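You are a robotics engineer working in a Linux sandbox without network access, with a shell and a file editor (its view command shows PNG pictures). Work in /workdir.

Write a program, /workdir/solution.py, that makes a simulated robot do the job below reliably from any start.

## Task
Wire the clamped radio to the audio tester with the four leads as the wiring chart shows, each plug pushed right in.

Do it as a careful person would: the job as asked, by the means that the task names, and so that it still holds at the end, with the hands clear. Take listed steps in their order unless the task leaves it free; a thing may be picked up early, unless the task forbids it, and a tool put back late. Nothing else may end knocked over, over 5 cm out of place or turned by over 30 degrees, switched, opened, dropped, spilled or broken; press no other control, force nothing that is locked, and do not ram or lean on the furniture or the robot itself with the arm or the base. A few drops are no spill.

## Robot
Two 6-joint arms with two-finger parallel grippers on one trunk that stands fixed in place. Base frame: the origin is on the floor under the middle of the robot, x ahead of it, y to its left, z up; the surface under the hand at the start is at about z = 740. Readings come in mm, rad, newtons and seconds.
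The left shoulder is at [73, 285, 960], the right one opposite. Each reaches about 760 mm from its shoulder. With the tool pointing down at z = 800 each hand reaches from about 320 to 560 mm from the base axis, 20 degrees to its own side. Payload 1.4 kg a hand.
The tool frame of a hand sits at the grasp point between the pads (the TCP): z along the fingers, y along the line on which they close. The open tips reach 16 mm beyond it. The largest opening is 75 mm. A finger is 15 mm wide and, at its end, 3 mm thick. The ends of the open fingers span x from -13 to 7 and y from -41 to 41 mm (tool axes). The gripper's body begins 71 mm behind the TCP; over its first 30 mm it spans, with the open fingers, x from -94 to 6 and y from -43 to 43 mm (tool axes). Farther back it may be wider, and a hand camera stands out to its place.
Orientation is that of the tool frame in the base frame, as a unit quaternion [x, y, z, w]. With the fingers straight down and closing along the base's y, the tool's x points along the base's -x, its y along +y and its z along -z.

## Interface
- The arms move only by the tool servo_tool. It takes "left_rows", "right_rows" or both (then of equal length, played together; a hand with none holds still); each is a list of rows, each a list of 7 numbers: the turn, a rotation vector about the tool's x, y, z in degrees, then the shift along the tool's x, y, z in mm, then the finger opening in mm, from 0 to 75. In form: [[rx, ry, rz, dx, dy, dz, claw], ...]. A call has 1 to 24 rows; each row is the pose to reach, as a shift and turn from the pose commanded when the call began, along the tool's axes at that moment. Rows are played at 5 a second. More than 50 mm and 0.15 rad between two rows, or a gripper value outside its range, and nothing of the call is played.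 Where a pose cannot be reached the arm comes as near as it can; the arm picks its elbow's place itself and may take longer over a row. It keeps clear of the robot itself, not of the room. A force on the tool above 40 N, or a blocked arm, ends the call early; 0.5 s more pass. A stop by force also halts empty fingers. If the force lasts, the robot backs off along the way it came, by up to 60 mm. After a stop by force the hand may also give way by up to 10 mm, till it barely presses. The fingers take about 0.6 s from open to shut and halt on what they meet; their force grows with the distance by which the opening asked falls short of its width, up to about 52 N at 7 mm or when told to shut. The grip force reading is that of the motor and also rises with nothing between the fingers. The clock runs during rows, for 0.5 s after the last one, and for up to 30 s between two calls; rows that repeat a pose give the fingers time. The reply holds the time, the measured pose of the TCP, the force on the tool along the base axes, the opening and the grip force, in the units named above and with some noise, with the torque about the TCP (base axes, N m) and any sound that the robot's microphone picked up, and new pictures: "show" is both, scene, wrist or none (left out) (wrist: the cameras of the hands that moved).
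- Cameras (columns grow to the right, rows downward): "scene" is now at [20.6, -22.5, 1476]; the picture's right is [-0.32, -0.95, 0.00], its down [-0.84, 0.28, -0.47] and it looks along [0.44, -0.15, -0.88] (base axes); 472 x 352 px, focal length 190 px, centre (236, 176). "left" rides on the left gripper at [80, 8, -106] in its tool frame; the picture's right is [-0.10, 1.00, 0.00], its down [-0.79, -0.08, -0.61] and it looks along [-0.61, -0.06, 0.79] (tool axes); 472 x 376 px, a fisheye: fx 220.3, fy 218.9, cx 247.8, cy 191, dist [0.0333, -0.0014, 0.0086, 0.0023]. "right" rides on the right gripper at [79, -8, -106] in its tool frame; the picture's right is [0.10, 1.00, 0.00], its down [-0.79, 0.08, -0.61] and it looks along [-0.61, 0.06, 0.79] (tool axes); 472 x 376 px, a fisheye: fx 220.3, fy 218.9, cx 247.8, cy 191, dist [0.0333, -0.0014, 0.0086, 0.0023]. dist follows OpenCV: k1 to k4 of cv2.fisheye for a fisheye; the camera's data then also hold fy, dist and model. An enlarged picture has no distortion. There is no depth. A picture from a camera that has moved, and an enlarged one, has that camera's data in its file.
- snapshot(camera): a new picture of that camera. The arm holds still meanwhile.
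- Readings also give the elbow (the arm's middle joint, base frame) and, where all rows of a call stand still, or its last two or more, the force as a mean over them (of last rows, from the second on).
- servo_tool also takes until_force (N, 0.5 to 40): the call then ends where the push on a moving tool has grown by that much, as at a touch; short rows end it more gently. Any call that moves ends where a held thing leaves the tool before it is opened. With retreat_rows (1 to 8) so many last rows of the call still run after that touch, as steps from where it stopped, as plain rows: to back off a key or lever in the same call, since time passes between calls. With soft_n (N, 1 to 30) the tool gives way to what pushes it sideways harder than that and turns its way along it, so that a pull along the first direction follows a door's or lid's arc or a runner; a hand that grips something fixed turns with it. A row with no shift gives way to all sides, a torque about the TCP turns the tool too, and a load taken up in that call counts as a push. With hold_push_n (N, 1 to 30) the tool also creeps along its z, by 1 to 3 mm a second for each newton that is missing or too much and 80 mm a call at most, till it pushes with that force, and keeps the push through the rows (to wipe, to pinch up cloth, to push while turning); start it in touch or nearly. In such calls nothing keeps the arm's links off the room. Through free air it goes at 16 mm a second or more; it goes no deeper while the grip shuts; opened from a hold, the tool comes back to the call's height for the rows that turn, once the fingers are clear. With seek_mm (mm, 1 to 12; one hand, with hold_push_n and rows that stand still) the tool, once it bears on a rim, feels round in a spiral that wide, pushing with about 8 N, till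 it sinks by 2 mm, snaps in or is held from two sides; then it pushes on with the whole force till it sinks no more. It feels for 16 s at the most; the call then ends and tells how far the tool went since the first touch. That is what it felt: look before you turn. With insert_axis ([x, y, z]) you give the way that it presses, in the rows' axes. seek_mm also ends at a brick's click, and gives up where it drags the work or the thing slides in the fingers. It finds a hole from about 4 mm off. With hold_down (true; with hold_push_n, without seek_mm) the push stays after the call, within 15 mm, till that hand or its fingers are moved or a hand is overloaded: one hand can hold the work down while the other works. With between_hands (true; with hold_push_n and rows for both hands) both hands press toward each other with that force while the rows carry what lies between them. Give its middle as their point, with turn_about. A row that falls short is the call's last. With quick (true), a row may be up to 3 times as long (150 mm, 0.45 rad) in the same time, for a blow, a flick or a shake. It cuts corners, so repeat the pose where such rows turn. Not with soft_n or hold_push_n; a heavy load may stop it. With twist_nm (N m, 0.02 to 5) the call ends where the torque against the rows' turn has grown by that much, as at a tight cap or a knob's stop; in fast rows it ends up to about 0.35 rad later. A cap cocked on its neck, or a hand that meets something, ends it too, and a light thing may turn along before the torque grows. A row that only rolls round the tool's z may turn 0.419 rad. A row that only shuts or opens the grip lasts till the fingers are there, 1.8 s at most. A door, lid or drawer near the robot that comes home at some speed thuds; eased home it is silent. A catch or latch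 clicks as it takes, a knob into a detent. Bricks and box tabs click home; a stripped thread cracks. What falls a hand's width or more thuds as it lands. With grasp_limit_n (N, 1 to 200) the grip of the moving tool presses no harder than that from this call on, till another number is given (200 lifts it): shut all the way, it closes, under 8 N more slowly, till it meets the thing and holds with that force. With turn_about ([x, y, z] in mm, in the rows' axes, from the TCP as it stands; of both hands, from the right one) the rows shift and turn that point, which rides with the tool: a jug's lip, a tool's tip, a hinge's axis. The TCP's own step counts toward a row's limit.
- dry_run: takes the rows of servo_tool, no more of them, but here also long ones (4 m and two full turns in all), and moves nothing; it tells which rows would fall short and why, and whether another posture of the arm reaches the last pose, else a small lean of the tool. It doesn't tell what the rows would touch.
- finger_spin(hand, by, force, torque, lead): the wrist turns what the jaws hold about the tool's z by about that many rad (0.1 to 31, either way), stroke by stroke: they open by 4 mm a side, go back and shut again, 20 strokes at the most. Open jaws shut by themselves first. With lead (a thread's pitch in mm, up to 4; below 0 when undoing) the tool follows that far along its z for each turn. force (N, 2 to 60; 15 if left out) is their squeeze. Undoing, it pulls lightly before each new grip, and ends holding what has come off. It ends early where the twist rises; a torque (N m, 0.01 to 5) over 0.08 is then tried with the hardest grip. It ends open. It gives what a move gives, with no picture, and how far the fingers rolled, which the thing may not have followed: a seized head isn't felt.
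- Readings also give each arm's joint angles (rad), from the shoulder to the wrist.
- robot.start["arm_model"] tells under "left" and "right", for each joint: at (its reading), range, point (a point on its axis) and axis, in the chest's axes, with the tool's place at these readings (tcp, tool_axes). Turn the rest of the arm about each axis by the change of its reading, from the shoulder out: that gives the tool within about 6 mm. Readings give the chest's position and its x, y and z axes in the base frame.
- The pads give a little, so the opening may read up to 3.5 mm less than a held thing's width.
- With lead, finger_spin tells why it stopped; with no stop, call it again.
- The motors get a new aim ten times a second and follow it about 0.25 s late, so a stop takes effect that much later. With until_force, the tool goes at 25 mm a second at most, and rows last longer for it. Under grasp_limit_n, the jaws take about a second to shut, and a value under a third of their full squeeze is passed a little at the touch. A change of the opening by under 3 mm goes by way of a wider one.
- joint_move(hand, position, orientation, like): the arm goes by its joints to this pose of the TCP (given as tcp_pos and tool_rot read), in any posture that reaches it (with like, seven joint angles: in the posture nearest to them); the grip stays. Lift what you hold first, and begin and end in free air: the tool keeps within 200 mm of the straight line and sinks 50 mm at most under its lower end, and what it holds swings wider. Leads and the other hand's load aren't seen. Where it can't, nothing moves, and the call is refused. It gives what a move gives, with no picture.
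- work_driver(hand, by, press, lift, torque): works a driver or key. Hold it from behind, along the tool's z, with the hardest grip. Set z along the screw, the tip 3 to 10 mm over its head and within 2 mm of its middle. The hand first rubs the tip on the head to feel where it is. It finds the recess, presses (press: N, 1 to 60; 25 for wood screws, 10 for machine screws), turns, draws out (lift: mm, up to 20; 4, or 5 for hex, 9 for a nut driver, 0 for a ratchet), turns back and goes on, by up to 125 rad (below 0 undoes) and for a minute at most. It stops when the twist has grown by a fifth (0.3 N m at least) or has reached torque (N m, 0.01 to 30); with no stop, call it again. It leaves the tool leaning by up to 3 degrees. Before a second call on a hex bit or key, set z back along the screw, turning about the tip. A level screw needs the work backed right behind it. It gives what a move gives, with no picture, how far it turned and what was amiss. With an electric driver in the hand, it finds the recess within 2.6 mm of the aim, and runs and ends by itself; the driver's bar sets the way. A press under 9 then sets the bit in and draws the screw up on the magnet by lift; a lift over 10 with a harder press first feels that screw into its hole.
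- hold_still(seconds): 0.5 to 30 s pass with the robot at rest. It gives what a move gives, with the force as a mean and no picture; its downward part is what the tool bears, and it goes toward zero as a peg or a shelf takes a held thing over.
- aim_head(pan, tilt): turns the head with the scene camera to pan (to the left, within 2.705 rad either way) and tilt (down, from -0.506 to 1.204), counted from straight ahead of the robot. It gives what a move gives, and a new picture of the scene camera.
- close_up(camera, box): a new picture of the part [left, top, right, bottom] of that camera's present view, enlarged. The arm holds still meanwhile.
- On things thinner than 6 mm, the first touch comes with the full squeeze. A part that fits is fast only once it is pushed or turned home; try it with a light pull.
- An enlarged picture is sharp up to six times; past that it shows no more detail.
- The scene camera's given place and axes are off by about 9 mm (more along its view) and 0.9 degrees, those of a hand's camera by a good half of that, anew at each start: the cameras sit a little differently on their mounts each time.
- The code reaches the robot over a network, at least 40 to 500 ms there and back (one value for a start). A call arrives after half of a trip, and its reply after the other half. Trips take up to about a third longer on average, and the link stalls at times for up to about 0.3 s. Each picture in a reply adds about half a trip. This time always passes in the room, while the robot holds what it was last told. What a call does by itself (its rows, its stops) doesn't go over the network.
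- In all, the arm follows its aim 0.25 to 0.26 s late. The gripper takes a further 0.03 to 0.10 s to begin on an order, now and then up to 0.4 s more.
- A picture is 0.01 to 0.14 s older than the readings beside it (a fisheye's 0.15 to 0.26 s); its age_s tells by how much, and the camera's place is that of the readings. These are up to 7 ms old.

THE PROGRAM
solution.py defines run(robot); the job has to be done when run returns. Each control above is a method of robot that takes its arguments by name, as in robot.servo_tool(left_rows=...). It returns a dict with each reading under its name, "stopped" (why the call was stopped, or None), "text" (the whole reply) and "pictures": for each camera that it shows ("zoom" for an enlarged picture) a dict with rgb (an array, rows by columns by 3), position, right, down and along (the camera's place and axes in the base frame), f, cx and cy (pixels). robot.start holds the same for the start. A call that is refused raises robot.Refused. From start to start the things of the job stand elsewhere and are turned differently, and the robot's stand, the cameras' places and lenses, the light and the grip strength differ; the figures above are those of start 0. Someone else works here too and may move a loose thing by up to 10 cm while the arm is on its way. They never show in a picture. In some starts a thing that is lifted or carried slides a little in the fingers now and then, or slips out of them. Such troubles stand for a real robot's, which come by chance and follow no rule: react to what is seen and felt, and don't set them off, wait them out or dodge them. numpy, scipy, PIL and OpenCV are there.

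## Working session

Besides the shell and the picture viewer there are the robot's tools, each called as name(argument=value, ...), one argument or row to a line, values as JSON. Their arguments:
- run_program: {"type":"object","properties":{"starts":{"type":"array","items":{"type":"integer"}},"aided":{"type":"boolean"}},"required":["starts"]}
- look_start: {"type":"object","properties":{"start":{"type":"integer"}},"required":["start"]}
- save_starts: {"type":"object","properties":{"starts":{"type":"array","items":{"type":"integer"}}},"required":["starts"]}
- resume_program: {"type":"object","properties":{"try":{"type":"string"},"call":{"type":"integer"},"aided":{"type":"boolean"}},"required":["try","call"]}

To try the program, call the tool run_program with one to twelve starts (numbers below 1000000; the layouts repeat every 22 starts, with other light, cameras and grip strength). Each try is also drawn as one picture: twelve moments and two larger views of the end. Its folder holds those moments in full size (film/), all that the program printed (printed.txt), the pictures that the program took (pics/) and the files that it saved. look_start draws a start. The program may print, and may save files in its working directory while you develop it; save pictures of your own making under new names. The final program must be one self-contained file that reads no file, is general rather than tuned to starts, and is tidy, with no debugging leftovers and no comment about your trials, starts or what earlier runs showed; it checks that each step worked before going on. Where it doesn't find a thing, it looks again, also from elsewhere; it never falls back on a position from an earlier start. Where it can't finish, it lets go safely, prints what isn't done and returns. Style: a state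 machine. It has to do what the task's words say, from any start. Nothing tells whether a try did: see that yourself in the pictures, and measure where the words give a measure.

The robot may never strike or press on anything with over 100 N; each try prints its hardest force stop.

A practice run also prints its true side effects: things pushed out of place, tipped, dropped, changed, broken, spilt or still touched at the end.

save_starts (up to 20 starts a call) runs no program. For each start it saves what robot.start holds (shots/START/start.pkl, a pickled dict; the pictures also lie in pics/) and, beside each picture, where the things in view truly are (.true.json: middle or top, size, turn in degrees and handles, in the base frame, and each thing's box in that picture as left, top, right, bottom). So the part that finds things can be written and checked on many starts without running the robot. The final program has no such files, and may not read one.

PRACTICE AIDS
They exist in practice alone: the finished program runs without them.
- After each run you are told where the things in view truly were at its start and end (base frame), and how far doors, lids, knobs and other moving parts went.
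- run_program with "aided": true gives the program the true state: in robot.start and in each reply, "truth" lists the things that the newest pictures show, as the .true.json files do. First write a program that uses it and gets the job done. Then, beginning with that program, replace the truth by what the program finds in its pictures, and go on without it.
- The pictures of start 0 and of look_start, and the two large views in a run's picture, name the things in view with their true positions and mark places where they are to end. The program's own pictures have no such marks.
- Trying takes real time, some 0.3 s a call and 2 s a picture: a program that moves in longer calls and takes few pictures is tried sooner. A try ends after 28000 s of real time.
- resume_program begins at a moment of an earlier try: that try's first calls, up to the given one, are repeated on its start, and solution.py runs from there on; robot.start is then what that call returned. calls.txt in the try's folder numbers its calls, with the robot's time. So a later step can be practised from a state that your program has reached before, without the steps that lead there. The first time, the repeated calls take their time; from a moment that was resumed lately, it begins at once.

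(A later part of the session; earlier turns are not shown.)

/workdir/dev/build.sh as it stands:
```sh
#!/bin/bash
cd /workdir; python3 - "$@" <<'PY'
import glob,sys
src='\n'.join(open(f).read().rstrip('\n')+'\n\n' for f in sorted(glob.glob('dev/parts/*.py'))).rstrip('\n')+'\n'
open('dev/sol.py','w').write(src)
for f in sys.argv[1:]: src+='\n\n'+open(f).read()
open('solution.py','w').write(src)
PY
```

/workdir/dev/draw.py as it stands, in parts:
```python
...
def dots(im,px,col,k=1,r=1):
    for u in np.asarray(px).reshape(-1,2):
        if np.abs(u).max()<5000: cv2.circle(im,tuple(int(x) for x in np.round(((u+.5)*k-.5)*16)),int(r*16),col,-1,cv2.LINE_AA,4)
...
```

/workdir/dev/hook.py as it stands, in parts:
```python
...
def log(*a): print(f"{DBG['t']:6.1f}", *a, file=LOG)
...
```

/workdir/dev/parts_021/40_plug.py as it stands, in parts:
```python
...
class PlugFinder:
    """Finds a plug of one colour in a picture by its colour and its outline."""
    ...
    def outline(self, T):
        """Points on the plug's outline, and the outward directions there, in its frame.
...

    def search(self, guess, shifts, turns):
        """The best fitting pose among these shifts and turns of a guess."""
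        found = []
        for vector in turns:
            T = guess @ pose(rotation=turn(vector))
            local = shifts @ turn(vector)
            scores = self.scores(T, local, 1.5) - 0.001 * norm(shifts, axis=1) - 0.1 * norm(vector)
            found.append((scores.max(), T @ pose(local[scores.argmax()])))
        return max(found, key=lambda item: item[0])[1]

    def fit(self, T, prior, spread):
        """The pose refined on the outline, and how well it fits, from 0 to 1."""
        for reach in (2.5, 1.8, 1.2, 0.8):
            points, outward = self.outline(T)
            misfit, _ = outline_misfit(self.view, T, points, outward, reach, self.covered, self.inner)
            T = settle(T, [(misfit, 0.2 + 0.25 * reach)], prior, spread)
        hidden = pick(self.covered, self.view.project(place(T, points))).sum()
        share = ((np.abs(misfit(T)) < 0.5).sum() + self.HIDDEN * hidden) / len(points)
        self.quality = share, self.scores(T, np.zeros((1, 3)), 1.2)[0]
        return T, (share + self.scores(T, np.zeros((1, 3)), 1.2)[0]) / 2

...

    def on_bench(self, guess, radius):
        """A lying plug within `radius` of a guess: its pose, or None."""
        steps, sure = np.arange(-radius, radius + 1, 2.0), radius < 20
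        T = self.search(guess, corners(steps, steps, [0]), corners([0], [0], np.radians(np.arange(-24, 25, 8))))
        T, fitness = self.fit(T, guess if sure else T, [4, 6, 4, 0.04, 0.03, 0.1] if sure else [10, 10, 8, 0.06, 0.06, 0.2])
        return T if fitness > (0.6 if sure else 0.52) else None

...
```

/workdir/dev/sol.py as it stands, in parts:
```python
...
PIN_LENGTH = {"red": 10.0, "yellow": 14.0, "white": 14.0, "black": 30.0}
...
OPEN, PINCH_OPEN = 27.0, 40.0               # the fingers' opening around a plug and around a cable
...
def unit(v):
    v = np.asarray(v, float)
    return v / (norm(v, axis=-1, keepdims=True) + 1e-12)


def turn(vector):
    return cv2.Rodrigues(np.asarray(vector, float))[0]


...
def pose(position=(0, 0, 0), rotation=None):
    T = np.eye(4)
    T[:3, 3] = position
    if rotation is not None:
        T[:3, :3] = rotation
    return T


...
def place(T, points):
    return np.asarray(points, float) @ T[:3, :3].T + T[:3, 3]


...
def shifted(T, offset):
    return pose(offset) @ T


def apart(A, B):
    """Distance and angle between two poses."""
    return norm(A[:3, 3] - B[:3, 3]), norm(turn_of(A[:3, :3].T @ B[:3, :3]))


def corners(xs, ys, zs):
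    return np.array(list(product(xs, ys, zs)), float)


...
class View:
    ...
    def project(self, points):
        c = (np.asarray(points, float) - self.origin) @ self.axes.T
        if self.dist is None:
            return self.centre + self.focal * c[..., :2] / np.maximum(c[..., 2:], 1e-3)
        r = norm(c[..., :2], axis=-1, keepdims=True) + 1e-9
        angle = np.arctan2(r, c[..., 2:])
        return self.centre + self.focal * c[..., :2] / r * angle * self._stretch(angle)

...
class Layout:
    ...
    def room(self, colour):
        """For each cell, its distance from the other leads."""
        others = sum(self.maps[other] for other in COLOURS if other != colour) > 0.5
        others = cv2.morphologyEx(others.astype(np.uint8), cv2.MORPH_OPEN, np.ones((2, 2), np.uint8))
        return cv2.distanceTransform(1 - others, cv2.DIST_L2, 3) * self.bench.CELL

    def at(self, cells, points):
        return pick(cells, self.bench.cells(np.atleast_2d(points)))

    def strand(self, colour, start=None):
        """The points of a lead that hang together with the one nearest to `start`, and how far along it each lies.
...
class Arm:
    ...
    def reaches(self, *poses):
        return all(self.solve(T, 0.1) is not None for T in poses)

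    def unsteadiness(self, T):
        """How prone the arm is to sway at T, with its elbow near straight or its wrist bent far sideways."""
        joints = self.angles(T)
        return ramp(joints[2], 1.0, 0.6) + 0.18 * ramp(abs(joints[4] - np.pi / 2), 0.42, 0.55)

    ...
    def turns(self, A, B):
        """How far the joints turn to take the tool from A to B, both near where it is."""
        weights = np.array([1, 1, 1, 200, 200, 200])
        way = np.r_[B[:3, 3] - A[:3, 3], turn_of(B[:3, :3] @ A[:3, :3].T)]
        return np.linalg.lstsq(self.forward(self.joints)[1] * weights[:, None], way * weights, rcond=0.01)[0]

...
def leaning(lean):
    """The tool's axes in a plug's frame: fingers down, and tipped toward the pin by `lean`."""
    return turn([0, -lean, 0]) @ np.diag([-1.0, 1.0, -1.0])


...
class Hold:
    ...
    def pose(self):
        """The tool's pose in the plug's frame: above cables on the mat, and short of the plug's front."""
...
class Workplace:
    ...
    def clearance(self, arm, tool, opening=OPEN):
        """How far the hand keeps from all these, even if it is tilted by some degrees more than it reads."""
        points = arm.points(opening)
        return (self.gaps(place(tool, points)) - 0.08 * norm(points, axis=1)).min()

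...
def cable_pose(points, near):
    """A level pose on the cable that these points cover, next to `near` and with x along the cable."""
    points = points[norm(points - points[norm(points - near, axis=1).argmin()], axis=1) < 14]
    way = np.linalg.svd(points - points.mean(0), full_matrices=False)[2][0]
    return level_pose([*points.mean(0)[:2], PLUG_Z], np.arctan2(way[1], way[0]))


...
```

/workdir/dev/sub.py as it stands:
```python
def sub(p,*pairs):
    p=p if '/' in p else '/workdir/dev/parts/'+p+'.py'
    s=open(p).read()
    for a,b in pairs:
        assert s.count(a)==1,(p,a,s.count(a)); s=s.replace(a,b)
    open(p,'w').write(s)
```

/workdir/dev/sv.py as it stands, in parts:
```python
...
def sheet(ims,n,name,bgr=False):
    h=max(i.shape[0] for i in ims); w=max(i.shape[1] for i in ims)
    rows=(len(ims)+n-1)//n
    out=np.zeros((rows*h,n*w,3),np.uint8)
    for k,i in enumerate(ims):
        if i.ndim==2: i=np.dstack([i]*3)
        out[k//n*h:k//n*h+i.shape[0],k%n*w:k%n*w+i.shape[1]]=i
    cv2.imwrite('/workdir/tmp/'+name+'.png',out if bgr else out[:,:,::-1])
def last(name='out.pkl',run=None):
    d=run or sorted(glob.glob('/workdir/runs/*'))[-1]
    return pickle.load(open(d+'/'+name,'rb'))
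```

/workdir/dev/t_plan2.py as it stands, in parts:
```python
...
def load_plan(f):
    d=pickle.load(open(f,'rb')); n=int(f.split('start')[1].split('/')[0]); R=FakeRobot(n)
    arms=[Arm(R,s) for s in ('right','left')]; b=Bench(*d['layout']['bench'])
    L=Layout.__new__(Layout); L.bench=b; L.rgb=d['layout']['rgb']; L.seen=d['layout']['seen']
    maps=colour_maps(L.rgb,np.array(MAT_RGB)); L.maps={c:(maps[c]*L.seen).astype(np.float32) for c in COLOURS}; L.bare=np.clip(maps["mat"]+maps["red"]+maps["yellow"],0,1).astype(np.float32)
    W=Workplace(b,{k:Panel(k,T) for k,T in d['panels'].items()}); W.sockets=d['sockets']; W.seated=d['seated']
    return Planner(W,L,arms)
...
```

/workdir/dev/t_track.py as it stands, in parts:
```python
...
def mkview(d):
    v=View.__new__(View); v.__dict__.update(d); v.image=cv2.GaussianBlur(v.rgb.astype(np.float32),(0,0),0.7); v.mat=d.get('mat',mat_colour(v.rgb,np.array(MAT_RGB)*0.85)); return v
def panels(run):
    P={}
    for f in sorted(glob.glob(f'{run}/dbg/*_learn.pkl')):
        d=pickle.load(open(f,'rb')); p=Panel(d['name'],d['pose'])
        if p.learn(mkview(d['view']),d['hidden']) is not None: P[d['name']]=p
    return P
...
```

View /workdir/tmp/a.png

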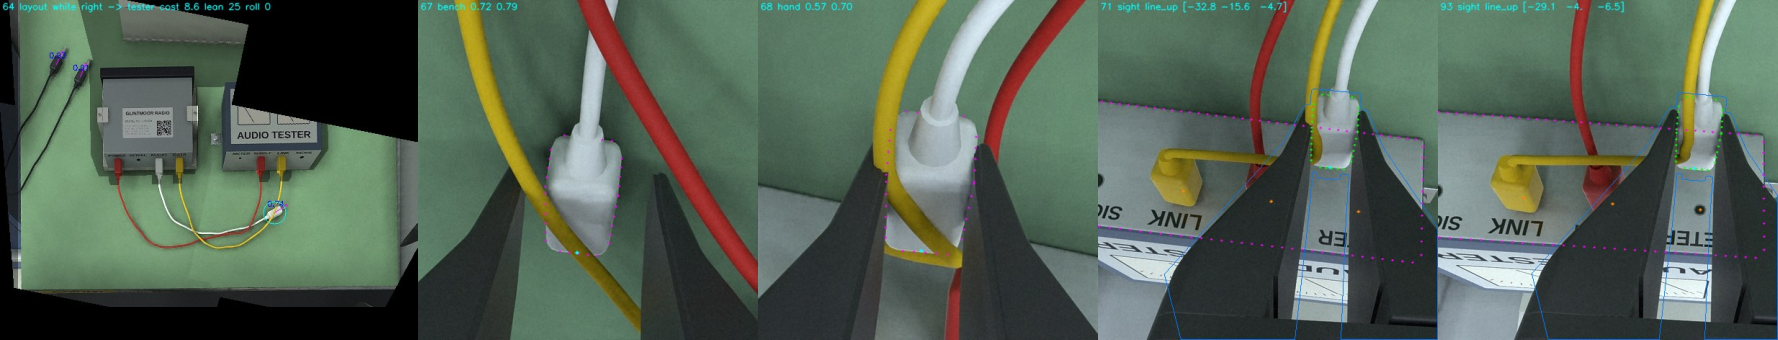

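```bash
cd /workdir && cat dev/t_tug.py dev/t_plan2.py; sed -n 110,130p dev/parts/30_scene.py; cat dev/t_black.py
```

```text
import sys; sys.path.insert(0,'/workdir/dev')
from t_plan2 import *
ims=[]
for a in sys.argv[1:]:
    r,n=a.split(':'); run=glob.glob('/workdir/runs/'+r+'*')[0]
    P=load_plan(f'{run}/dbg/{int(n):03d}_layout.pkl'); L=P.layout; last=[]
    st=L.strand
    def rec(*a,**k):
        r=st(*a,**k); last.append(r); return r
    L.strand=rec
    t=time.time(); j=P.choose(); print(a,tell(j),'%.1fs'%(time.time()-t))
    im=L.rgb.copy(); im[~L.seen]//=2
    if last:
        for p,x in zip(*last[-1][:2]):
            c=L.bench.cells(p).astype(int); im[c[1],c[0]]=(255,int(min(255,x/1.5)),0)
    pt=lambda T: tuple(int(x) for x in L.bench.cells(T[:3,3]))
    if isinstance(j,Tug): cv2.arrowedLine(im,pt(j.tool),pt(shifted(j.tool,j.pull)),(0,255,255),1)
    elif j: cv2.circle(im,pt(j.plug),16,(0,255,255),1)
    im=cv2.resize(im[:,:300],(375,535)); cv2.putText(im,a,(3,13),0,.5,(0,255,255),1); ims.append(im)
while len(ims)%4: ims.append(ims[0]*0)
cv2.imwrite('tmp/a.png',np.vstack([np.hstack(ims[k:k+4]) for k in range(0,len(ims),4)])[:,:,::-1])
import sys; sys.path.insert(0,'/workdir/dev')
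from t_track import *
class FakeRobot:
    def __init__(s,n): s.start=pickle.load(open(f'/workdir/shots/{n%22}/start.pkl','rb'))
def load_plan(f):
    d=pickle.load(open(f,'rb')); n=int(f.split('start')[1].split('/')[0]); R=FakeRobot(n)
    arms=[Arm(R,s) for s in ('right','left')]; b=Bench(*d['layout']['bench'])
    L=Layout.__new__(Layout); L.bench=b; L.rgb=d['layout']['rgb']; L.seen=d['layout']['seen']
    maps=colour_maps(L.rgb,np.array(MAT_RGB)); L.maps={c:(maps[c]*L.seen).astype(np.float32) for c in COLOURS}; L.bare=np.clip(maps["mat"]+maps["red"]+maps["yellow"],0,1).astype(np.float32)
    W=Workplace(b,{k:Panel(k,T) for k,T in d['panels'].items()}); W.sockets=d['sockets']; W.seated=d['seated']
    return Planner(W,L,arms)
def tell(j):
    if j is None: return 'None'
    s=f'{type(j).__name__} {j.cost:.1f} {j.colour} {j.unit} {j.arm.side} '
    if isinstance(j,Tug): return s+f'{j.tool[:2,3].round()} by {j.pull[:2].round()}'
    s+=f'at {j.plug[:2,3].round()} {np.degrees(heading(j.plug)):.0f} lean {np.degrees(j.hold.lean):.0f} roll {np.degrees(j.hold.roll):.0f}'+' back'*j.hold.backward
    return s+('' if j.spot is None else f' spot {j.spot[:2,3].round()} {np.degrees(heading(j.spot)):.0f}')
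if __name__=='__main__':
    run=glob.glob('/workdir/runs/'+sys.argv[1]+'*')[0]
    for n in sys.argv[2:]:
        P=load_plan(f'{run}/dbg/{int(n):03d}_layout.pkl'); t=time.time(); j=P.choose()
        print(n,tell(j),'face %.0f'%P.work.face_x,'%.1fs'%(time.time()-t))
                                                            | (ahead < -20) & (aside > 6.5))
    beyond = (ahead > 18) & (ahead < 38) & (aside < 3) & ((colour != "white") | (ahead > 30))
    parts = ((body, 0.85), (tail, 0.15), (beside, -0.6), (beyond, -0.1))
    return sum(part * weight / part.sum() for part, weight in parts), beside / beside.sum()


class Layout:
    """What lies where on the bench at one moment: each lead's pixels and its loose plugs."""

    def __init__(self, views, bench, solids):
        """`solids` are the corners of the things that stand on the bench and hide part of it."""
        self.bench = bench
        self.rgb, seen = top_view(views, bench)
        hidden = np.zeros(seen.shape, np.uint8)
        for solid in solids:
            outline = bench.cells(views[0].on_level(views[0].project(solid), PLUG_Z))
            cv2.fillConvexPoly(hidden, cv2.convexHull(np.round(outline).astype(np.int32)), 1)
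        self.seen = seen & (hidden == 0) & (bench.inside(bench.grid(PLUG_Z)) > -3)
        maps = colour_maps(self.rgb, np.array(MAT_RGB))
        self.maps = {colour: (maps[colour] * self.seen).astype(np.float32) for colour in COLOURS}
        self.bare = np.clip(maps["mat"] + maps["red"] + maps["yellow"], 0, 1).astype(np.float32)
import sys; sys.path.insert(0,'/workdir/dev')
from t_hand import *
from multiprocessing import Pool
import sol
def items(colour='black',kind='bench',near=True,pat='01[6-9]*'):
    out=[]
    for f in sorted(glob.glob(f'/workdir/runs/{pat}/dbg/*_{kind}.pkl')):
        d=pickle.load(open(f,'rb'))
        if d['colour']!=colour or kind=='bench' and (d['args'][0]<20)!=near: continue
        d['tag']=f.split('/')[3][1:3]+'/'+f.split('start')[1].split('/')[0]+':'+str(int(os.path.basename(f)[:3])); out.append(d)
    return out
def one(d):
    v=mkview(d['view']); F=PlugFinder(v,d['colour']); last=[]
    fit=F.fit
    def rec(*a,**k):
        r=fit(*a,**k); last.append(r); return r
    F.fit=rec
    T=F.on_bench(d['guess'],*d['args']); X=last[-1][0]
    k=0.75 if d['args'][0]<20 else 2.2
    im=big(v,k); p=F.outline(X)[0] if hasattr(F,'outline') else plug_outline(X,v.origin)[0]
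    dots(im,v.project(place(X,p)),(255,0,255) if T is not None else (255,0,0),k,.7); dots(im,v.project(place(X,[[15+PIN_LENGTH[d['colour']],0,0]])),(0,255,255),k,1.5)
    c=(v.project(place(X,[8,0,0]))*k).astype(int); c=np.clip(c,0,im.shape[0]); S=130; P=np.pad(im,((S*2,S*2),(S*2,S*2),(0,0)))
    im=P[c[1]+S:c[1]+3*S,c[0]+2*S-90:c[0]+2*S+90].copy(); cv2.putText(im,d['tag']+' %.2f'%last[-1][1],(3,12),0,.42,(0,255,255),1)
    return im,last[-1][1],T is not None
if __name__=='__main__':
    D=items(sys.argv[1],near=sys.argv[2]=='near',pat=os.environ.get('PAT','01[6-9]*')); sel=sys.argv[3:]
    if len(sel)==1 and '::' in sel[0]: a,b=sel[0].split('::'); D=D[int(a)::int(b)]
    elif sel: D=[d for d in D if d['tag'] in sel]
    with Pool(2) as p: R=p.map(one,D)
    print(len(D),'none',sum(not r[2] for r in R),'fitness',np.percentile([r[1] for r in R],[0,10,50]).round(2))
    sheet([r[0] for r in R][:50],10,'a')
```

```bash
cd /workdir && cp -r dev/parts dev/parts_023 && python3 dev/t_tug.py 023_start101:95 023_start101:113 023_start101:115 023_start101:117 023_start98:69 023_start98:73 023_start104:69 023_start92:71; cat dev/parts/20_view.py | sed -n 95,165p
```

```text
023_start101:95 Job 34.4 black tester left at [593. 225.] 0 lean 25 roll -21 spot [ 344. -211.] -34 0.7s
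023_start101:113 Job 34.5 black tester left at [593. 225.] 0 lean 25 roll -21 spot [ 344. -211.] -34 0.8s
023_start101:115 Tug 22.0 black tester left [343. 170.] by [  26. -148.] 0.8s
023_start101:117 None 0.7s
023_start98:69 Tug 22.0 black radio left [543. 120.] by [-188.  -68.] 1.8s
023_start98:73 Tug 22.0 black tester left [409. -47.] by [-100.  173.] 0.7s
023_start104:69 Tug 22.0 black tester right [339. -13.] by [-54. -45.] 0.7s
023_start92:71 Tug 22.0 black radio left [537. 120.] by [-200.    0.] 1.4s
    blue = log[..., 2] - light + np.log(MAT_RGB[2] / MAT_RGB[1])
    grey = ramp(red, -0.2, -0.1) * ramp(red, 0.35, 0.2) * ramp(blue, -0.3, -0.15) * ramp(blue, 0.45, 0.3)
    return {"red": ramp(red / vivid, 0.25, 0.6) * ramp(blue, -0.6, -0.35),
            "yellow": ramp(blue / vivid, -0.45, -0.8) * ramp(red, -0.15, 0) * ramp(red, 0.75, 0.5),
            "white": grey * ramp(light, -0.35, 0.0),
            "black": ramp(light / vivid, -0.5, -0.9) * np.maximum(ramp(red, -0.34, -0.2), ramp(light, -0.9, -1.2))
            * ramp(red, 0.4, 0.2) * ramp(blue, -0.6, -0.35),
            "grey": grey,
            "mat": ramp(red, -0.1, -0.2) * ramp(blue, -0.1, -0.2)}


def ink(rgb, width):
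    """How much darker than their surroundings marks up to `width` pixels wide are."""
    grey = cv2.GaussianBlur(rgb.astype(np.float32).mean(2), (0, 0), 0.8)
    paper = cv2.morphologyEx(grey, cv2.MORPH_CLOSE, np.ones((width, width), np.uint8))
    return 1 - (grey + 4) / (cv2.blur(paper, (5, 5)) + 4)


def outline_misfit(view, T, points, outward, reach, hidden=None, inner=None):
    """Finds a model's outline within `reach` mm of where the pose T puts it.

    Gives a function that tells the misfit (mm) of each point found at a pose, and which points were found.
    `hidden` masks pixels out; in the picture `inner`, the model is brighter than what surrounds it."""
    there = place(T, points)
    scale = view.focal[0] / norm(there - view.origin, axis=1)
    pixels = view.project(there)
    normal = unit(view.project(there + outward @ T[:3, :3].T) - pixels)
    along = unit(view.project(there + np.cross(outward @ T[:3, :3].T, there - view.origin) * 1e-3) - pixels)
    across = along[:, ::-1] * [1, -1]
    across *= np.sign((across * normal).sum(1, keepdims=True))
    width = max(2.0, reach * scale.mean())
    steps = np.arange(-width - 1.5, width + 1.6, 0.5)
    line = pixels[:, None] + steps[:, None] * across[:, None]
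    profile = sum(pick(view.image, line + side * along[:, None]) for side in (-2, 0, 2)) / 3
    rise = norm(profile[:, 4:] - profile[:, :-4], axis=2) / (profile[:, 2:-2].mean(2) + 40) ** 0.5
    if inner is not None:
        fall = pick(inner, line)
        rise *= ramp(fall[:, :-4] - fall[:, 4:], 0, 0.03)
    steps = steps[2:-2]
    best = np.argmax((rise * np.exp(-0.5 * (steps / width) ** 2))[:, 1:-1], 1) + 1
    before, top, after = (rise[np.arange(len(best)), best + k] for k in (-1, 0, 1))
    step = steps[best] + 0.5 * np.clip(0.5 * (before - after) / np.minimum(before - 2 * top + after, -1e-6), -1, 1)
    good = (top > 0.6) & (top >= np.maximum(before, after)) & view.sees(there, 4)
    if hidden is not None:
        good &= pick(hidden, line).max(1) == 0
    found, across = (pixels + step[:, None] * across)[good], (across / scale[:, None])[good]
    return lambda X: ((view.project(place(X, points[good])) - found) * across).sum(1), good


def point_misfit(view, points, pixels):
    """A function that tells, for a pose, how far (mm) a model's points appear from these pixels."""
    def misfit(X):
        there = place(X, points)
        return ((view.project(there) - pixels) / view.focal * norm(there - view.origin, axis=1)[:, None]).ravel()
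    return misfit


def settle(T, misfits, prior, spread):
    """The pose near T that fits best, heeding outliers little.

    `misfits` pairs each misfit function with its noise; `spread` (mm, rad) ties the pose to `prior`."""
    def errors(X):
        D = inv(prior) @ X
        return np.concatenate([np.r_[D[:3, 3], turn_of(D[:3, :3])] / spread] + [f(X) / noise for f, noise in misfits])

    for _ in range(6):
        error = errors(T)
        weight = np.r_[np.ones(6), 1 / np.sqrt(1 + error[6:] ** 2)]
        slope = np.array([errors(nudged(T, step)) - error for step in np.eye(6) * 1e-4]).T / 1e-4
        T = nudged(T, -np.linalg.lstsq(slope * weight[:, None], error * weight, rcond=None)[0])
    return T
```

View /workdir/tmp/a.png

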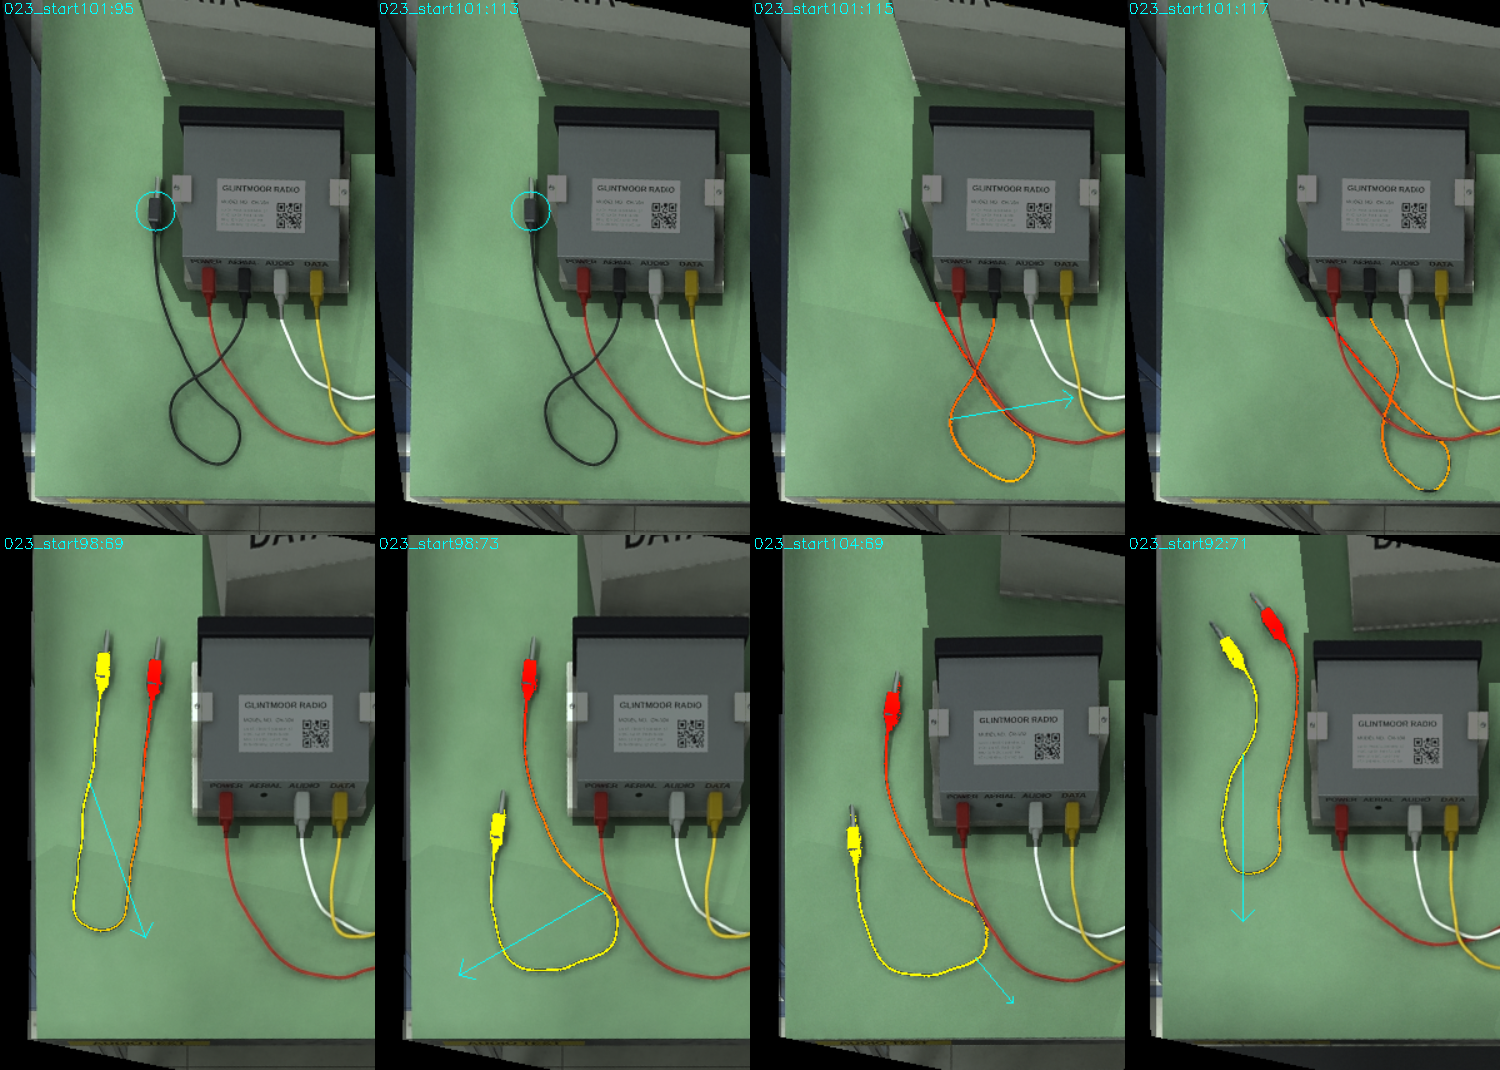

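```bash
cd /workdir && cat > dev/t_why.py <<'E'
import sys; sys.path.insert(0,'/workdir/dev')
from t_plan2 import *
np.set_printoptions(precision=1,suppress=True,linewidth=200)
r,n=sys.argv[1].split(':'); run=glob.glob('/workdir/runs/'+r+'*')[0]
P=load_plan(f'{run}/dbg/{int(n):03d}_layout.pkl'); L=P.layout; W=P.work
print('face',W.face_x,[p.pose[:2,3] for p in W.panels.values()])
plugs=[T for s,T in P.loose['black']]; print([T[:2,3] for T in plugs])
plug=max(plugs,key=lambda T:T[0,3])
pts,al=L.strand('black',place(plug,[-10,0,0])); arm=P.arms[1]; room=L.room('black')
for a in range(45,330,30):
    k=np.abs(al-a).argmin(); c=cable_pose(pts,pts[k]); out=(c[:3,3]-arm.pivots[0])[:2]; about=np.pi*(c[:2,0]@out<0); s=''
    for askew,lean in product((0,.4,-.4),(0,.25)):
        p=c@pose([0,0,8.5],turn([0,0,about+askew])@leaning(lean)); ok=arm.reaches(p,shifted(p,[0,0,90]))
        s+=' | c%3.0f %s'%(W.clearance(arm,p,PINCH_OPEN), 'u%.2f'%arm.unsteadiness(p) if ok else 'unre ')
    print(a,pts[k][:2],'room %.0f'%L.at(room,pts[k])[0],s)
E
python3 dev/t_why.py 023_start98:73; python3 dev/t_why.py 023_start101:113;  python3 dev/t_why.py 023_start104:69
```

```text
face 499.27636297192555 [array([ 499.3, -110.9]), array([ 500.2, -359.2])]
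[array([671.9,  42.3]), array([488.9,  79.8])]
45 [620.9  48.3] room 50  | c-12 unre  | c  1 unre  | c  6 unre  | c -7 unre  | c-20 unre  | c -5 unre 
75 [590.9  48.3] room 52  | c -5 unre  | c  7 unre  | c  8 unre  | c -3 unre  | c-12 unre  | c -5 unre 
105 [560.9  45.3] room 48  | c  4 unre  | c  2 unre  | c  8 unre  | c  1 unre  | c -9 unre  | c -2 unre 
135 [533.9  39.3] room 36  | c -2 unre  | c -5 unre  | c  4 unre  | c -5 unre  | c -9 unre  | c -4 unre 
165 [508.4  30.3] room 34  | c -7 unre  | c-10 unre  | c -1 unre  | c-10 unre  | c -9 unre  | c -8 u0.31
195 [482.9  19.8] room 32  | c-12 unre  | c-12 u0.00 | c-10 unre  | c-10 u0.17 | c-18 unre  | c-14 u0.00
225 [458.9   9.3] room 48  | c-10 unre  | c -9 u0.00 | c -7 u0.00 | c -5 u0.00 | c-20 unre  | c-15 u0.00
255 [437.9  -8.7] room 37  | c -7 u0.00 | c -5 u0.00 | c  4 u0.00 | c -1 u0.00 | c-18 u0.36 | c -5 u0.00
285 [419.9 -32.7] room 18  | c -3 u0.06 | c -2 u0.00 | c -4 unre  | c -4 u0.00 | c  5 u0.00 | c -2 u0.00
315 [400.4 -53.7] room 4  | c -8 u0.11 | c  5 u0.00 | c -4 u0.00 | c  3 u0.00 | c  3 unre  | c 12 u0.00
face 491.1199094707148 [array([491.1,  96.2]), array([ 496. , -158.1])]
[array([593.4, 224.8])]
45 [542.4 223.3] room 63  | c-17 unre  | c-20 u0.00 | c-16 unre  | c-20 u0.00 | c-28 unre  | c-22 u0.00
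75 [513.9 220.3] room 79  | c-21 u0.15 | c-20 u0.00 | c-18 u0.00 | c-23 u0.00 | c-28 u0.20 | c-25 u0.00
105 [486.9 214.3] room 62  | c-20 u0.00 | c-20 u0.00 | c-21 u0.00 | c-20 u0.00 | c-28 u0.00 | c-26 u0.00
135 [461.4 205.3] room 44  | c-19 u0.00 | c-18 u0.00 | c-17 u0.00 | c-12 u0.00 | c-28 u0.00 | c-16 u0.00
165 [437.4 193.3] room 38  | c-18 u0.00 | c -7 u0.00 | c -8 u0.00 | c -9 u0.00 | c-18 u0.00 | c-10 u0.00
195 [411.9 184.3] room 38  | c -9 u0.00 | c -6 u0.00 | c -3 u0.00 | c -0 u0.00 | c -8 u0.00 | c -2 u0.00
225 [405.9 160.3] room 18  | c -7 u0.00 | c -7 u0.00 | c -8 u0.00 | c -3 u0.00 | c -9 u0.00 | c -0 u0.00
255 [426.9 140.8] room 7  | c-18 u0.00 | c -9 u0.00 | c-15 u0.00 | c-10 u0.00 | c-12 u0.00 | c -8 u0.00
285 [449.4 125.8] room 27  | c-28 u0.00 | c-16 u0.00 | c-20 u0.00 | c-11 u0.00 | c-28 u0.00 | c-16 u0.00
315 [323.4 121.3] room 33  | c 34 u0.00 | c  5 u0.00 | c 29 u0.00 | c  3 u0.00 | c 29 u0.00 | c 11 u0.00
face 497.4443575919503 [array([497.4, -56.5]), array([ 500. , -309.5])]
[array([643. ,  88.8]), array([481. , 135.3])]
45 [670.   79.8] room 1  | c-42 unre  | c-30 unre  | c-22 unre  | c-23 unre  | c-54 unre  | c-36 unre 
75 [562.   96.3] room 59  | c -1 unre  | c -1 unre  | c  1 unre  | c -5 unre  | c-18 unre  | c -7 unre 
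105 [532.   91.8] room 46  | c -5 unre  | c -8 u0.17 | c  0 unre  | c -8 u0.33 | c-11 unre  | c -7 u0.09
135 [506.5  82.8] room 48  | c -9 unre  | c-12 u0.00 | c -6 unre  | c-10 u0.00 | c-14 unre  | c-10 u0.00
165 [482.5  70.8] room 64  | c-13 u0.23 | c-13 u0.00 | c-10 u0.00 | c-17 u0.00 | c-17 unre  | c-14 u0.00
195 [458.5  58.8] room 54  | c-13 u0.00 | c -9 u0.00 | c -9 u0.00 | c -8 u0.00 | c-22 u0.10 | c-16 u0.00
225 [436.   42.3] room 43  | c -8 u0.00 | c -7 u0.00 | c -1 u0.00 | c -6 u0.00 | c-18 u0.00 | c -5 u0.00
255 [418.   19.8] room 26  | c -4 u0.00 | c -6 u0.00 | c -5 u0.00 | c -4 u0.00 | c  6 u0.00 | c -2 u0.00
285 [401.5 -10.2] room 3  | c 20 u0.00 | c  7 u0.00 | c  6 u0.00 | c  1 u0.00 | c 21 u0.00 | c -8 u0.00
315 [377.5 -23.7] room 1  | c 13 u0.00 | c 30 u0.00 | c 12 u0.00 | c 30 u0.00 | c  9 u0.00 | c 27 u0.00
```

```bash
cd /workdir && python3 - <<'E'
import re,glob,numpy as np,pickle
np.set_printoptions(precision=0,suppress=True,linewidth=200)
for d in sorted(glob.glob('runs/02[123]*')):
    try: L=open(d+'/log.txt').read()
    except: continue
    g={}
    for m in re.finditer(r'learn (\w+) .* guess \[([^\]]*)\]',L): g[m[1]]=np.array(m[2].split(),float)
    fs=sorted(glob.glob(d+'/dbg/*layout.pkl'))
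    if len(g)<2 or not fs: continue
    P=pickle.load(open(fs[0],'rb'))['panels']
    sh={k:P[k][:2,3]-g[k][:2] for k in g}
    # head error at black plugs
    e=[(np.array(m[2].split(),float)-np.array([m[3],m[4]],float),m[1],float(m[4])) for m in re.finditer(r'JOB (\w+) .* at \[([^\]]*)\] -?\d+ true (-?\d+) (-?\d+)',L)]
    ys=np.array([x[2] for x in e]); E=np.array([x[0] for x in e]); ok=np.abs(E).max(1)<35
    A=np.c_[np.ones(ok.sum()),ys[ok]/300]; c=np.linalg.lstsq(A,E[ok],rcond=None)[0]
    tr=re.findall(r'miss .* true (-?\d+) (-?\d+)',L)
    print(d[5:],'shift radio',sh['radio'],'tester',sh['tester'],'half diff',(sh['radio']-sh['tester'])/2,'head err y=0',c[0],'per 300',c[1], 'yaw %.1f %.1f'%(g['radio'][5],g['tester'][5]))
E
```

```text
021_start70 shift radio [11.  3.] tester [9. 3.] half diff [ 1. -0.] head err y=0 [-5. -0.] per 300 [-4.  2.] yaw 0.1 0.1
021_start72 shift radio [ 8. -4.] tester [  6. -11.] half diff [1. 4.] head err y=0 [-4. -6.] per 300 [-5. -9.] yaw 0.4 0.4
021_start80 shift radio [-13.  21.] tester [-9. 16.] half diff [-2.  3.] head err y=0 [-7.  3.] per 300 [-3. -3.] yaw -0.0 -0.0
021_start82 shift radio [-18.  -7.] tester [-15.  -9.] half diff [-2.  1.] head err y=0 [-4.  2.] per 300 [1. 1.] yaw -0.2 -0.1
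021_start91 shift radio [15. 17.] tester [18.  5.] half diff [-1.  6.] head err y=0 [-1.  2.] per 300 [  3. -10.] yaw 0.7 0.7
023_start101 shift radio [11.  2.] tester [ 22. -11.] half diff [-5.  7.] head err y=0 [-6.  5.] per 300 [  2. -10.] yaw -1.3 -1.3
023_start103 shift radio [-10.  -0.] tester [-5.  4.] half diff [-3. -2.] head err y=0 [-6.  4.] per 300 [4. 8.] yaw -0.7 -0.6
023_start104 shift radio [-1. 11.] tester [-2.  6.] half diff [0. 3.] head err y=0 [-7. -4.] per 300 [-7. -4.] yaw 0.6 0.7
023_start105 shift radio [-15.   3.] tester [-15.   6.] half diff [-0. -2.] head err y=0 [-10.   6.] per 300 [-7.  9.] yaw 0.9 0.9
023_start106 shift radio [-9.  7.] tester [-10.  12.] half diff [ 1. -2.] head err y=0 [-3. -5.] per 300 [-4. -2.] yaw 0.3 0.3
023_start109 shift radio [-16.  17.] tester [-14.   0.] half diff [-1.  8.] head err y=0 [-14.   3.] per 300 [-10.  -2.] yaw 1.2 1.2
023_start113 shift radio [ 1. 25.] tester [ 3. 11.] half diff [-1.  7.] head err y=0 [-11.   3.] per 300 [-11. -10.] yaw 0.9 0.9
023_start90 shift radio [-8.  6.] tester [-1.  0.] half diff [-3.  3.] head err y=0 [-4.  1.] per 300 [-0. -2.] yaw -0.8 -0.7
023_start92 shift radio [ 3. -5.] tester [ 4. -8.] half diff [-0.  2.] head err y=0 [-4. -5.] per 300 [-4. -4.] yaw 0.1 0.1
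023_start96 shift radio [-5. 14.] tester [-3. -1.] half diff [-1.  8.] head err y=0 [-14.   2.] per 300 [-10.  -2.] yaw 1.1 1.1
023_start98 shift radio [-8.  2.] tester [-7. 11.] half diff [-1. -4.] head err y=0 [-6.  7.] per 300 [-2.  9.] yaw -0.0 0.0
023_start99 shift radio [-3. 22.] tester [2. 8.] half diff [-3.  7.] head err y=0 [-6.  1.] per 300 [-1.  0.] yaw -0.3 -0.3
```

```bash
cd /workdir && python3 - <<'E'
import sys; sys.path.insert(0,'dev')
from sub import sub
src=open('dev/parts/40_plug.py').read()
a=src.index('    def search(self'); b=src.index('    def fit(self')
src=src[:a]+'''    def search(self, guess, shifts, turns):
        """The three best fitting poses, some way apart, among these shifts and turns of a guess."""
        scores = np.array([self.scores(guess @ pose(rotation=turn(vector)), shifts @ turn(vector), 1.5) - 0.1 * norm(vector)
                           for vector in turns])
        best = scores.max(0) - 0.001 * norm(shifts, axis=1)
        for _ in range(3):
            k = best.argmax()
            best[norm(shifts - shifts[k], axis=1) < 3.5] = -np.inf
            yield guess @ pose(shifts[k], turn(turns[scores[:, k].argmax()]))

'''+src[b:]
a=src.index('    def on_bench(self')
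src=src[:a]+'''    def best(self, trials, least):
        """The best pose from these trials, each the arguments of a fit, or None. A later one must be clearly better."""
        best, bar = None, least
        for trial in trials:
            if bar < 0.85:
                T, fitness = self.fit(*trial)
                best, bar = (T, fitness + 0.06) if fitness > bar else (best, bar)
        return best

    def on_bench(self, guess, radius):
        """A lying plug within `radius` of a guess, or None. A twisted cable may hold it up on one edge."""
        steps, sure = np.arange(-radius, radius + 1, 2.0), radius < 20
        starts = list(self.search(guess, corners(steps, steps, [0]), corners([0], [0], np.radians(np.arange(-24, 25, 8)))))
        spread = np.array([4, 6, 4, 0.04, 0.03, 0.1] if sure else [10, 10, 8, 0.06, 0.06, 0.2])
        rolled = [starts[0] @ pose(rotation=turn([roll, 0, 0])) for roll in (0.5, -0.5)]
        return self.best([(T, guess if sure else T, spread) for T in starts]
                         + [(T, T, np.r_[spread[:3], 0.2, spread[4:]]) for T in rolled], 0.6 if sure else 0.52)

    def in_hand(self, guess):
        """A plug between the fingers, or None. It may have slid in them, but keeps the pitch that it was gripped at."""
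        across = np.cross(unit(place(inv(guess), self.view.origin) * [1, 0, 1]), [0, 1, 0])
        starts = self.search(guess, np.outer(np.arange(-8, 8.1, 0.5), across), np.zeros((1, 3)))
        return self.best([(T, T, [2, 0.2, 2, 0.003, 0.006, 0.003]) for T in starts], 0.5)
'''
open('dev/parts/40_plug.py','w').write(src)
E
bash dev/build.sh; cat > dev/t_multi.py <<'E'
import sys; sys.path.insert(0,'/workdir/dev')
from t_hand import *
from multiprocessing import Pool
def items(pat,kind,colours):
    for f in sorted(glob.glob(f'/workdir/runs/{pat}/dbg/*_{kind}.pkl')): yield f,kind,colours
def one(a):
    f,kind,colours=a; d=pickle.load(open(f,'rb'))
    if d['colour'] not in colours: return None
    tag=f.split('/')[3][1:3]+'/'+f.split('start')[1].split('/')[0]+':'+str(int(os.path.basename(f)[:3]))
    v=mkview(d['view']); F=PlugFinder(v,d['colour']); last=[]; fit=F.fit
    def rec(*a,**k):
        r=fit(*a,**k); last.append(r); return r
    F.fit=rec; t=time.time()
    T=F.on_bench(d['guess'],*d['args']) if kind=='bench' else F.in_hand(d['guess']); O=d['T']; t=time.time()-t
    which=next((k for k,r in enumerate(last) if r[0] is T),-1)
    same=(T is None)==(O is None) and (T is None or norm((T-O)[:3,3])<2 and apart(T,O)[1]<0.1)
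    if same and T is not None: return tag,None,t
    X=T if T is not None else last[0][0]
    k=0.75 if kind=='hand' or d['args'][0]<20 else 2.2
    im=big(v,k)
    if O is not None: dots(im,v.project(place(O,F.outline(O)[0][::2])),(255,128,0),k,.7)
    dots(im,v.project(place(X,F.outline(X)[0])),(255,0,255) if T is not None else (255,0,0),k,.7); dots(im,v.project(place(X,[[15+PIN_LENGTH[d['colour']],0,0]])),(0,255,255),k,1.5)
    c=(v.project(place(X,[8,0,0]))*k).astype(int); c=np.clip(c,0,im.shape[0]); S=130; P=np.pad(im,((S*2,S*2),(S*2,S*2),(0,0)))
    im=P[c[1]+S:c[1]+3*S,c[0]+2*S-90:c[0]+2*S+90].copy(); cv2.putText(im,tag+' #%d'%which+' was None'*(O is None),(3,12),0,.42,(0,255,255),1)
    cv2.putText(im,' '.join('%d'%(100*r[1]) for r in last),(3,254),0,.42,(0,255,255),1)
    return tag,im,t
if __name__=='__main__':
    with Pool(2) as p: R=[r for r in p.map(one,list(items(sys.argv[1],sys.argv[2],sys.argv[3].split(',')))) if r]
    ch=[r for r in R if r[1] is not None]; print(len(R),'changed or none',len(ch),'time',np.percentile([r[2] for r in R],[50,100]).round(2))
    if ch: sheet([r[1] for r in ch][:50],10,'a')
E
python3 dev/t_multi.py '02[1-3]*' hand black,red,yellow,white; cp tmp/a.png tmp/b.png; python3 dev/t_multi.py '023*' bench black
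```

```text
143 changed or none 4 time [0.06 0.07]
210 changed or none 27 time [0.04 0.19]
```

View /workdir/tmp/b.png

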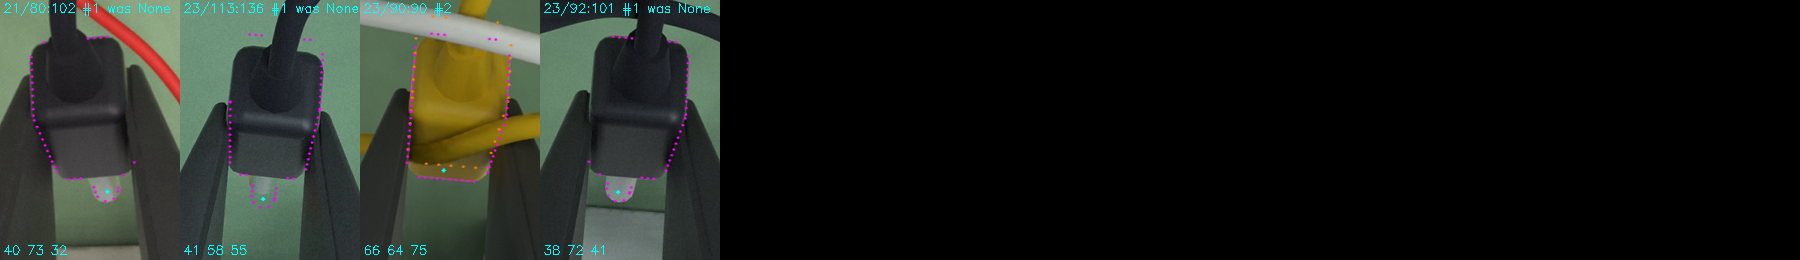

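View /workdir/tmp/a.png

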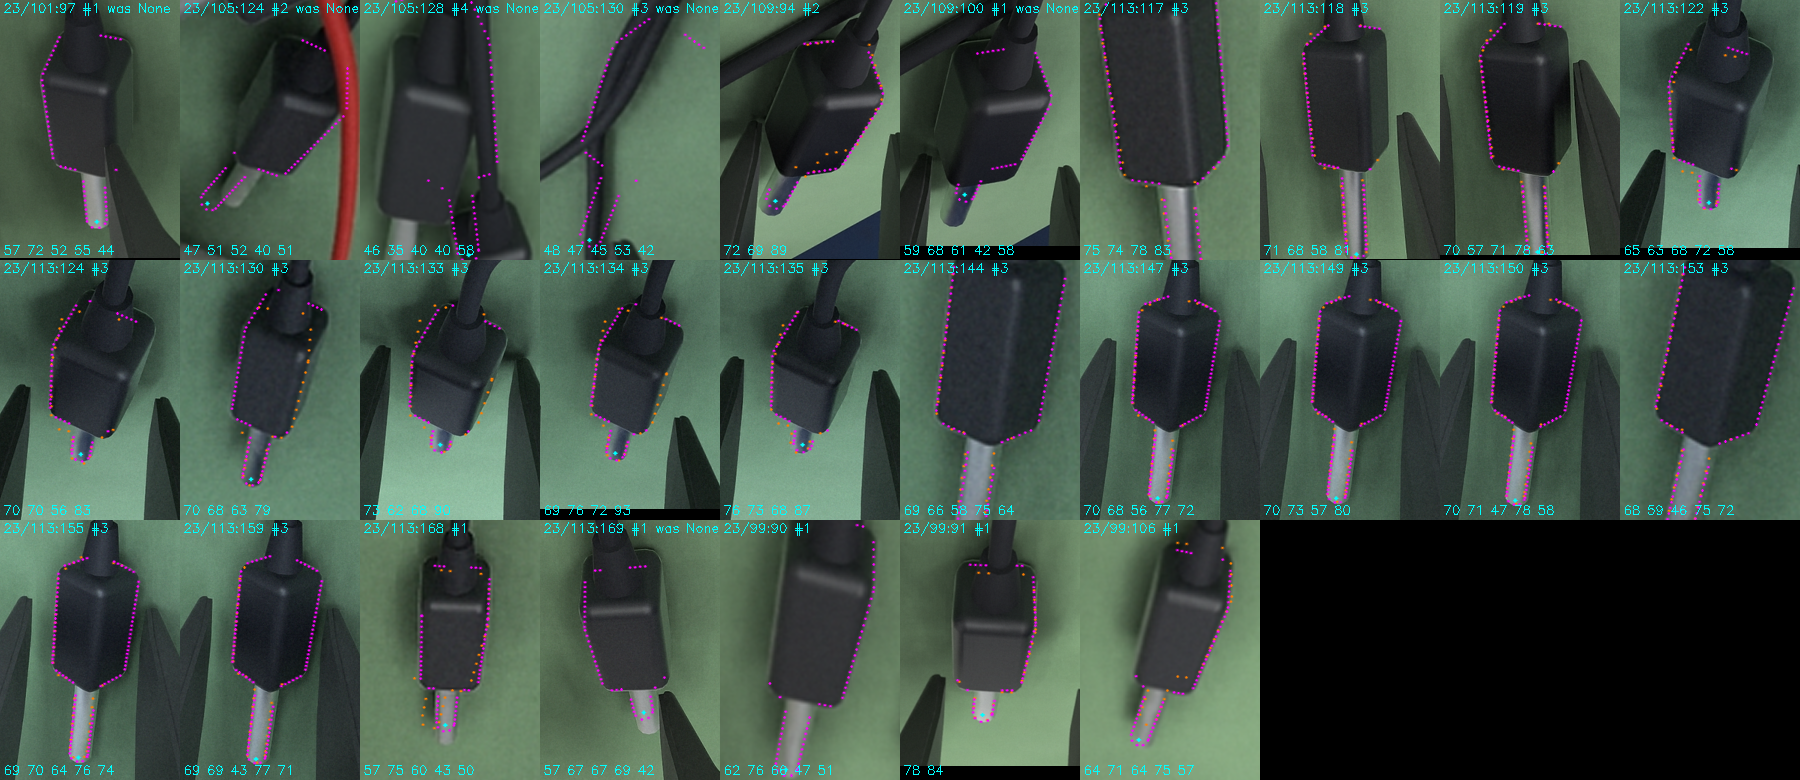

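```bash
cd /workdir && python3 - <<'E'
import sys; sys.path.insert(0,'dev')
from sub import sub
sub('40_plug',('''        steps, sure = np.arange(-radius, radius + 1, 2.0), radius < 20
        starts = list(self.search(guess, corners(steps, steps, [0]), corners([0], [0], np.radians(np.arange(-24, 25, 8)))))
''','''        steps, sure = np.arange(-radius, radius + 1, 2.0), radius < 20
        depths = np.outer([-9, 0, 9], unit(place(inv(guess), self.view.origin)))
        shifts = (corners(steps, steps, [0]) + depths[:, None]).reshape(-1, 3)
        starts = list(self.search(guess, shifts, corners([0], [0], np.radians(np.arange(-24, 25, 8)))))
'''),('''[(T, guess if sure else T, spread) for T in starts]''','''[(T, pose(T[:3, 3], (guess if sure else T)[:3, :3]), spread) for T in starts]'''),('0.6 if sure else 0.52)','0.6)'))
E
bash dev/build.sh; python3 dev/t_multi.py '023*' bench black; cp tmp/a.png tmp/b.png;  python3 dev/t_multi.py '023*' bench red,yellow,white
```

```text
210 changed or none 96 time [0.05 0.36]
308 changed or none 30 time [0.04 0.35]
```

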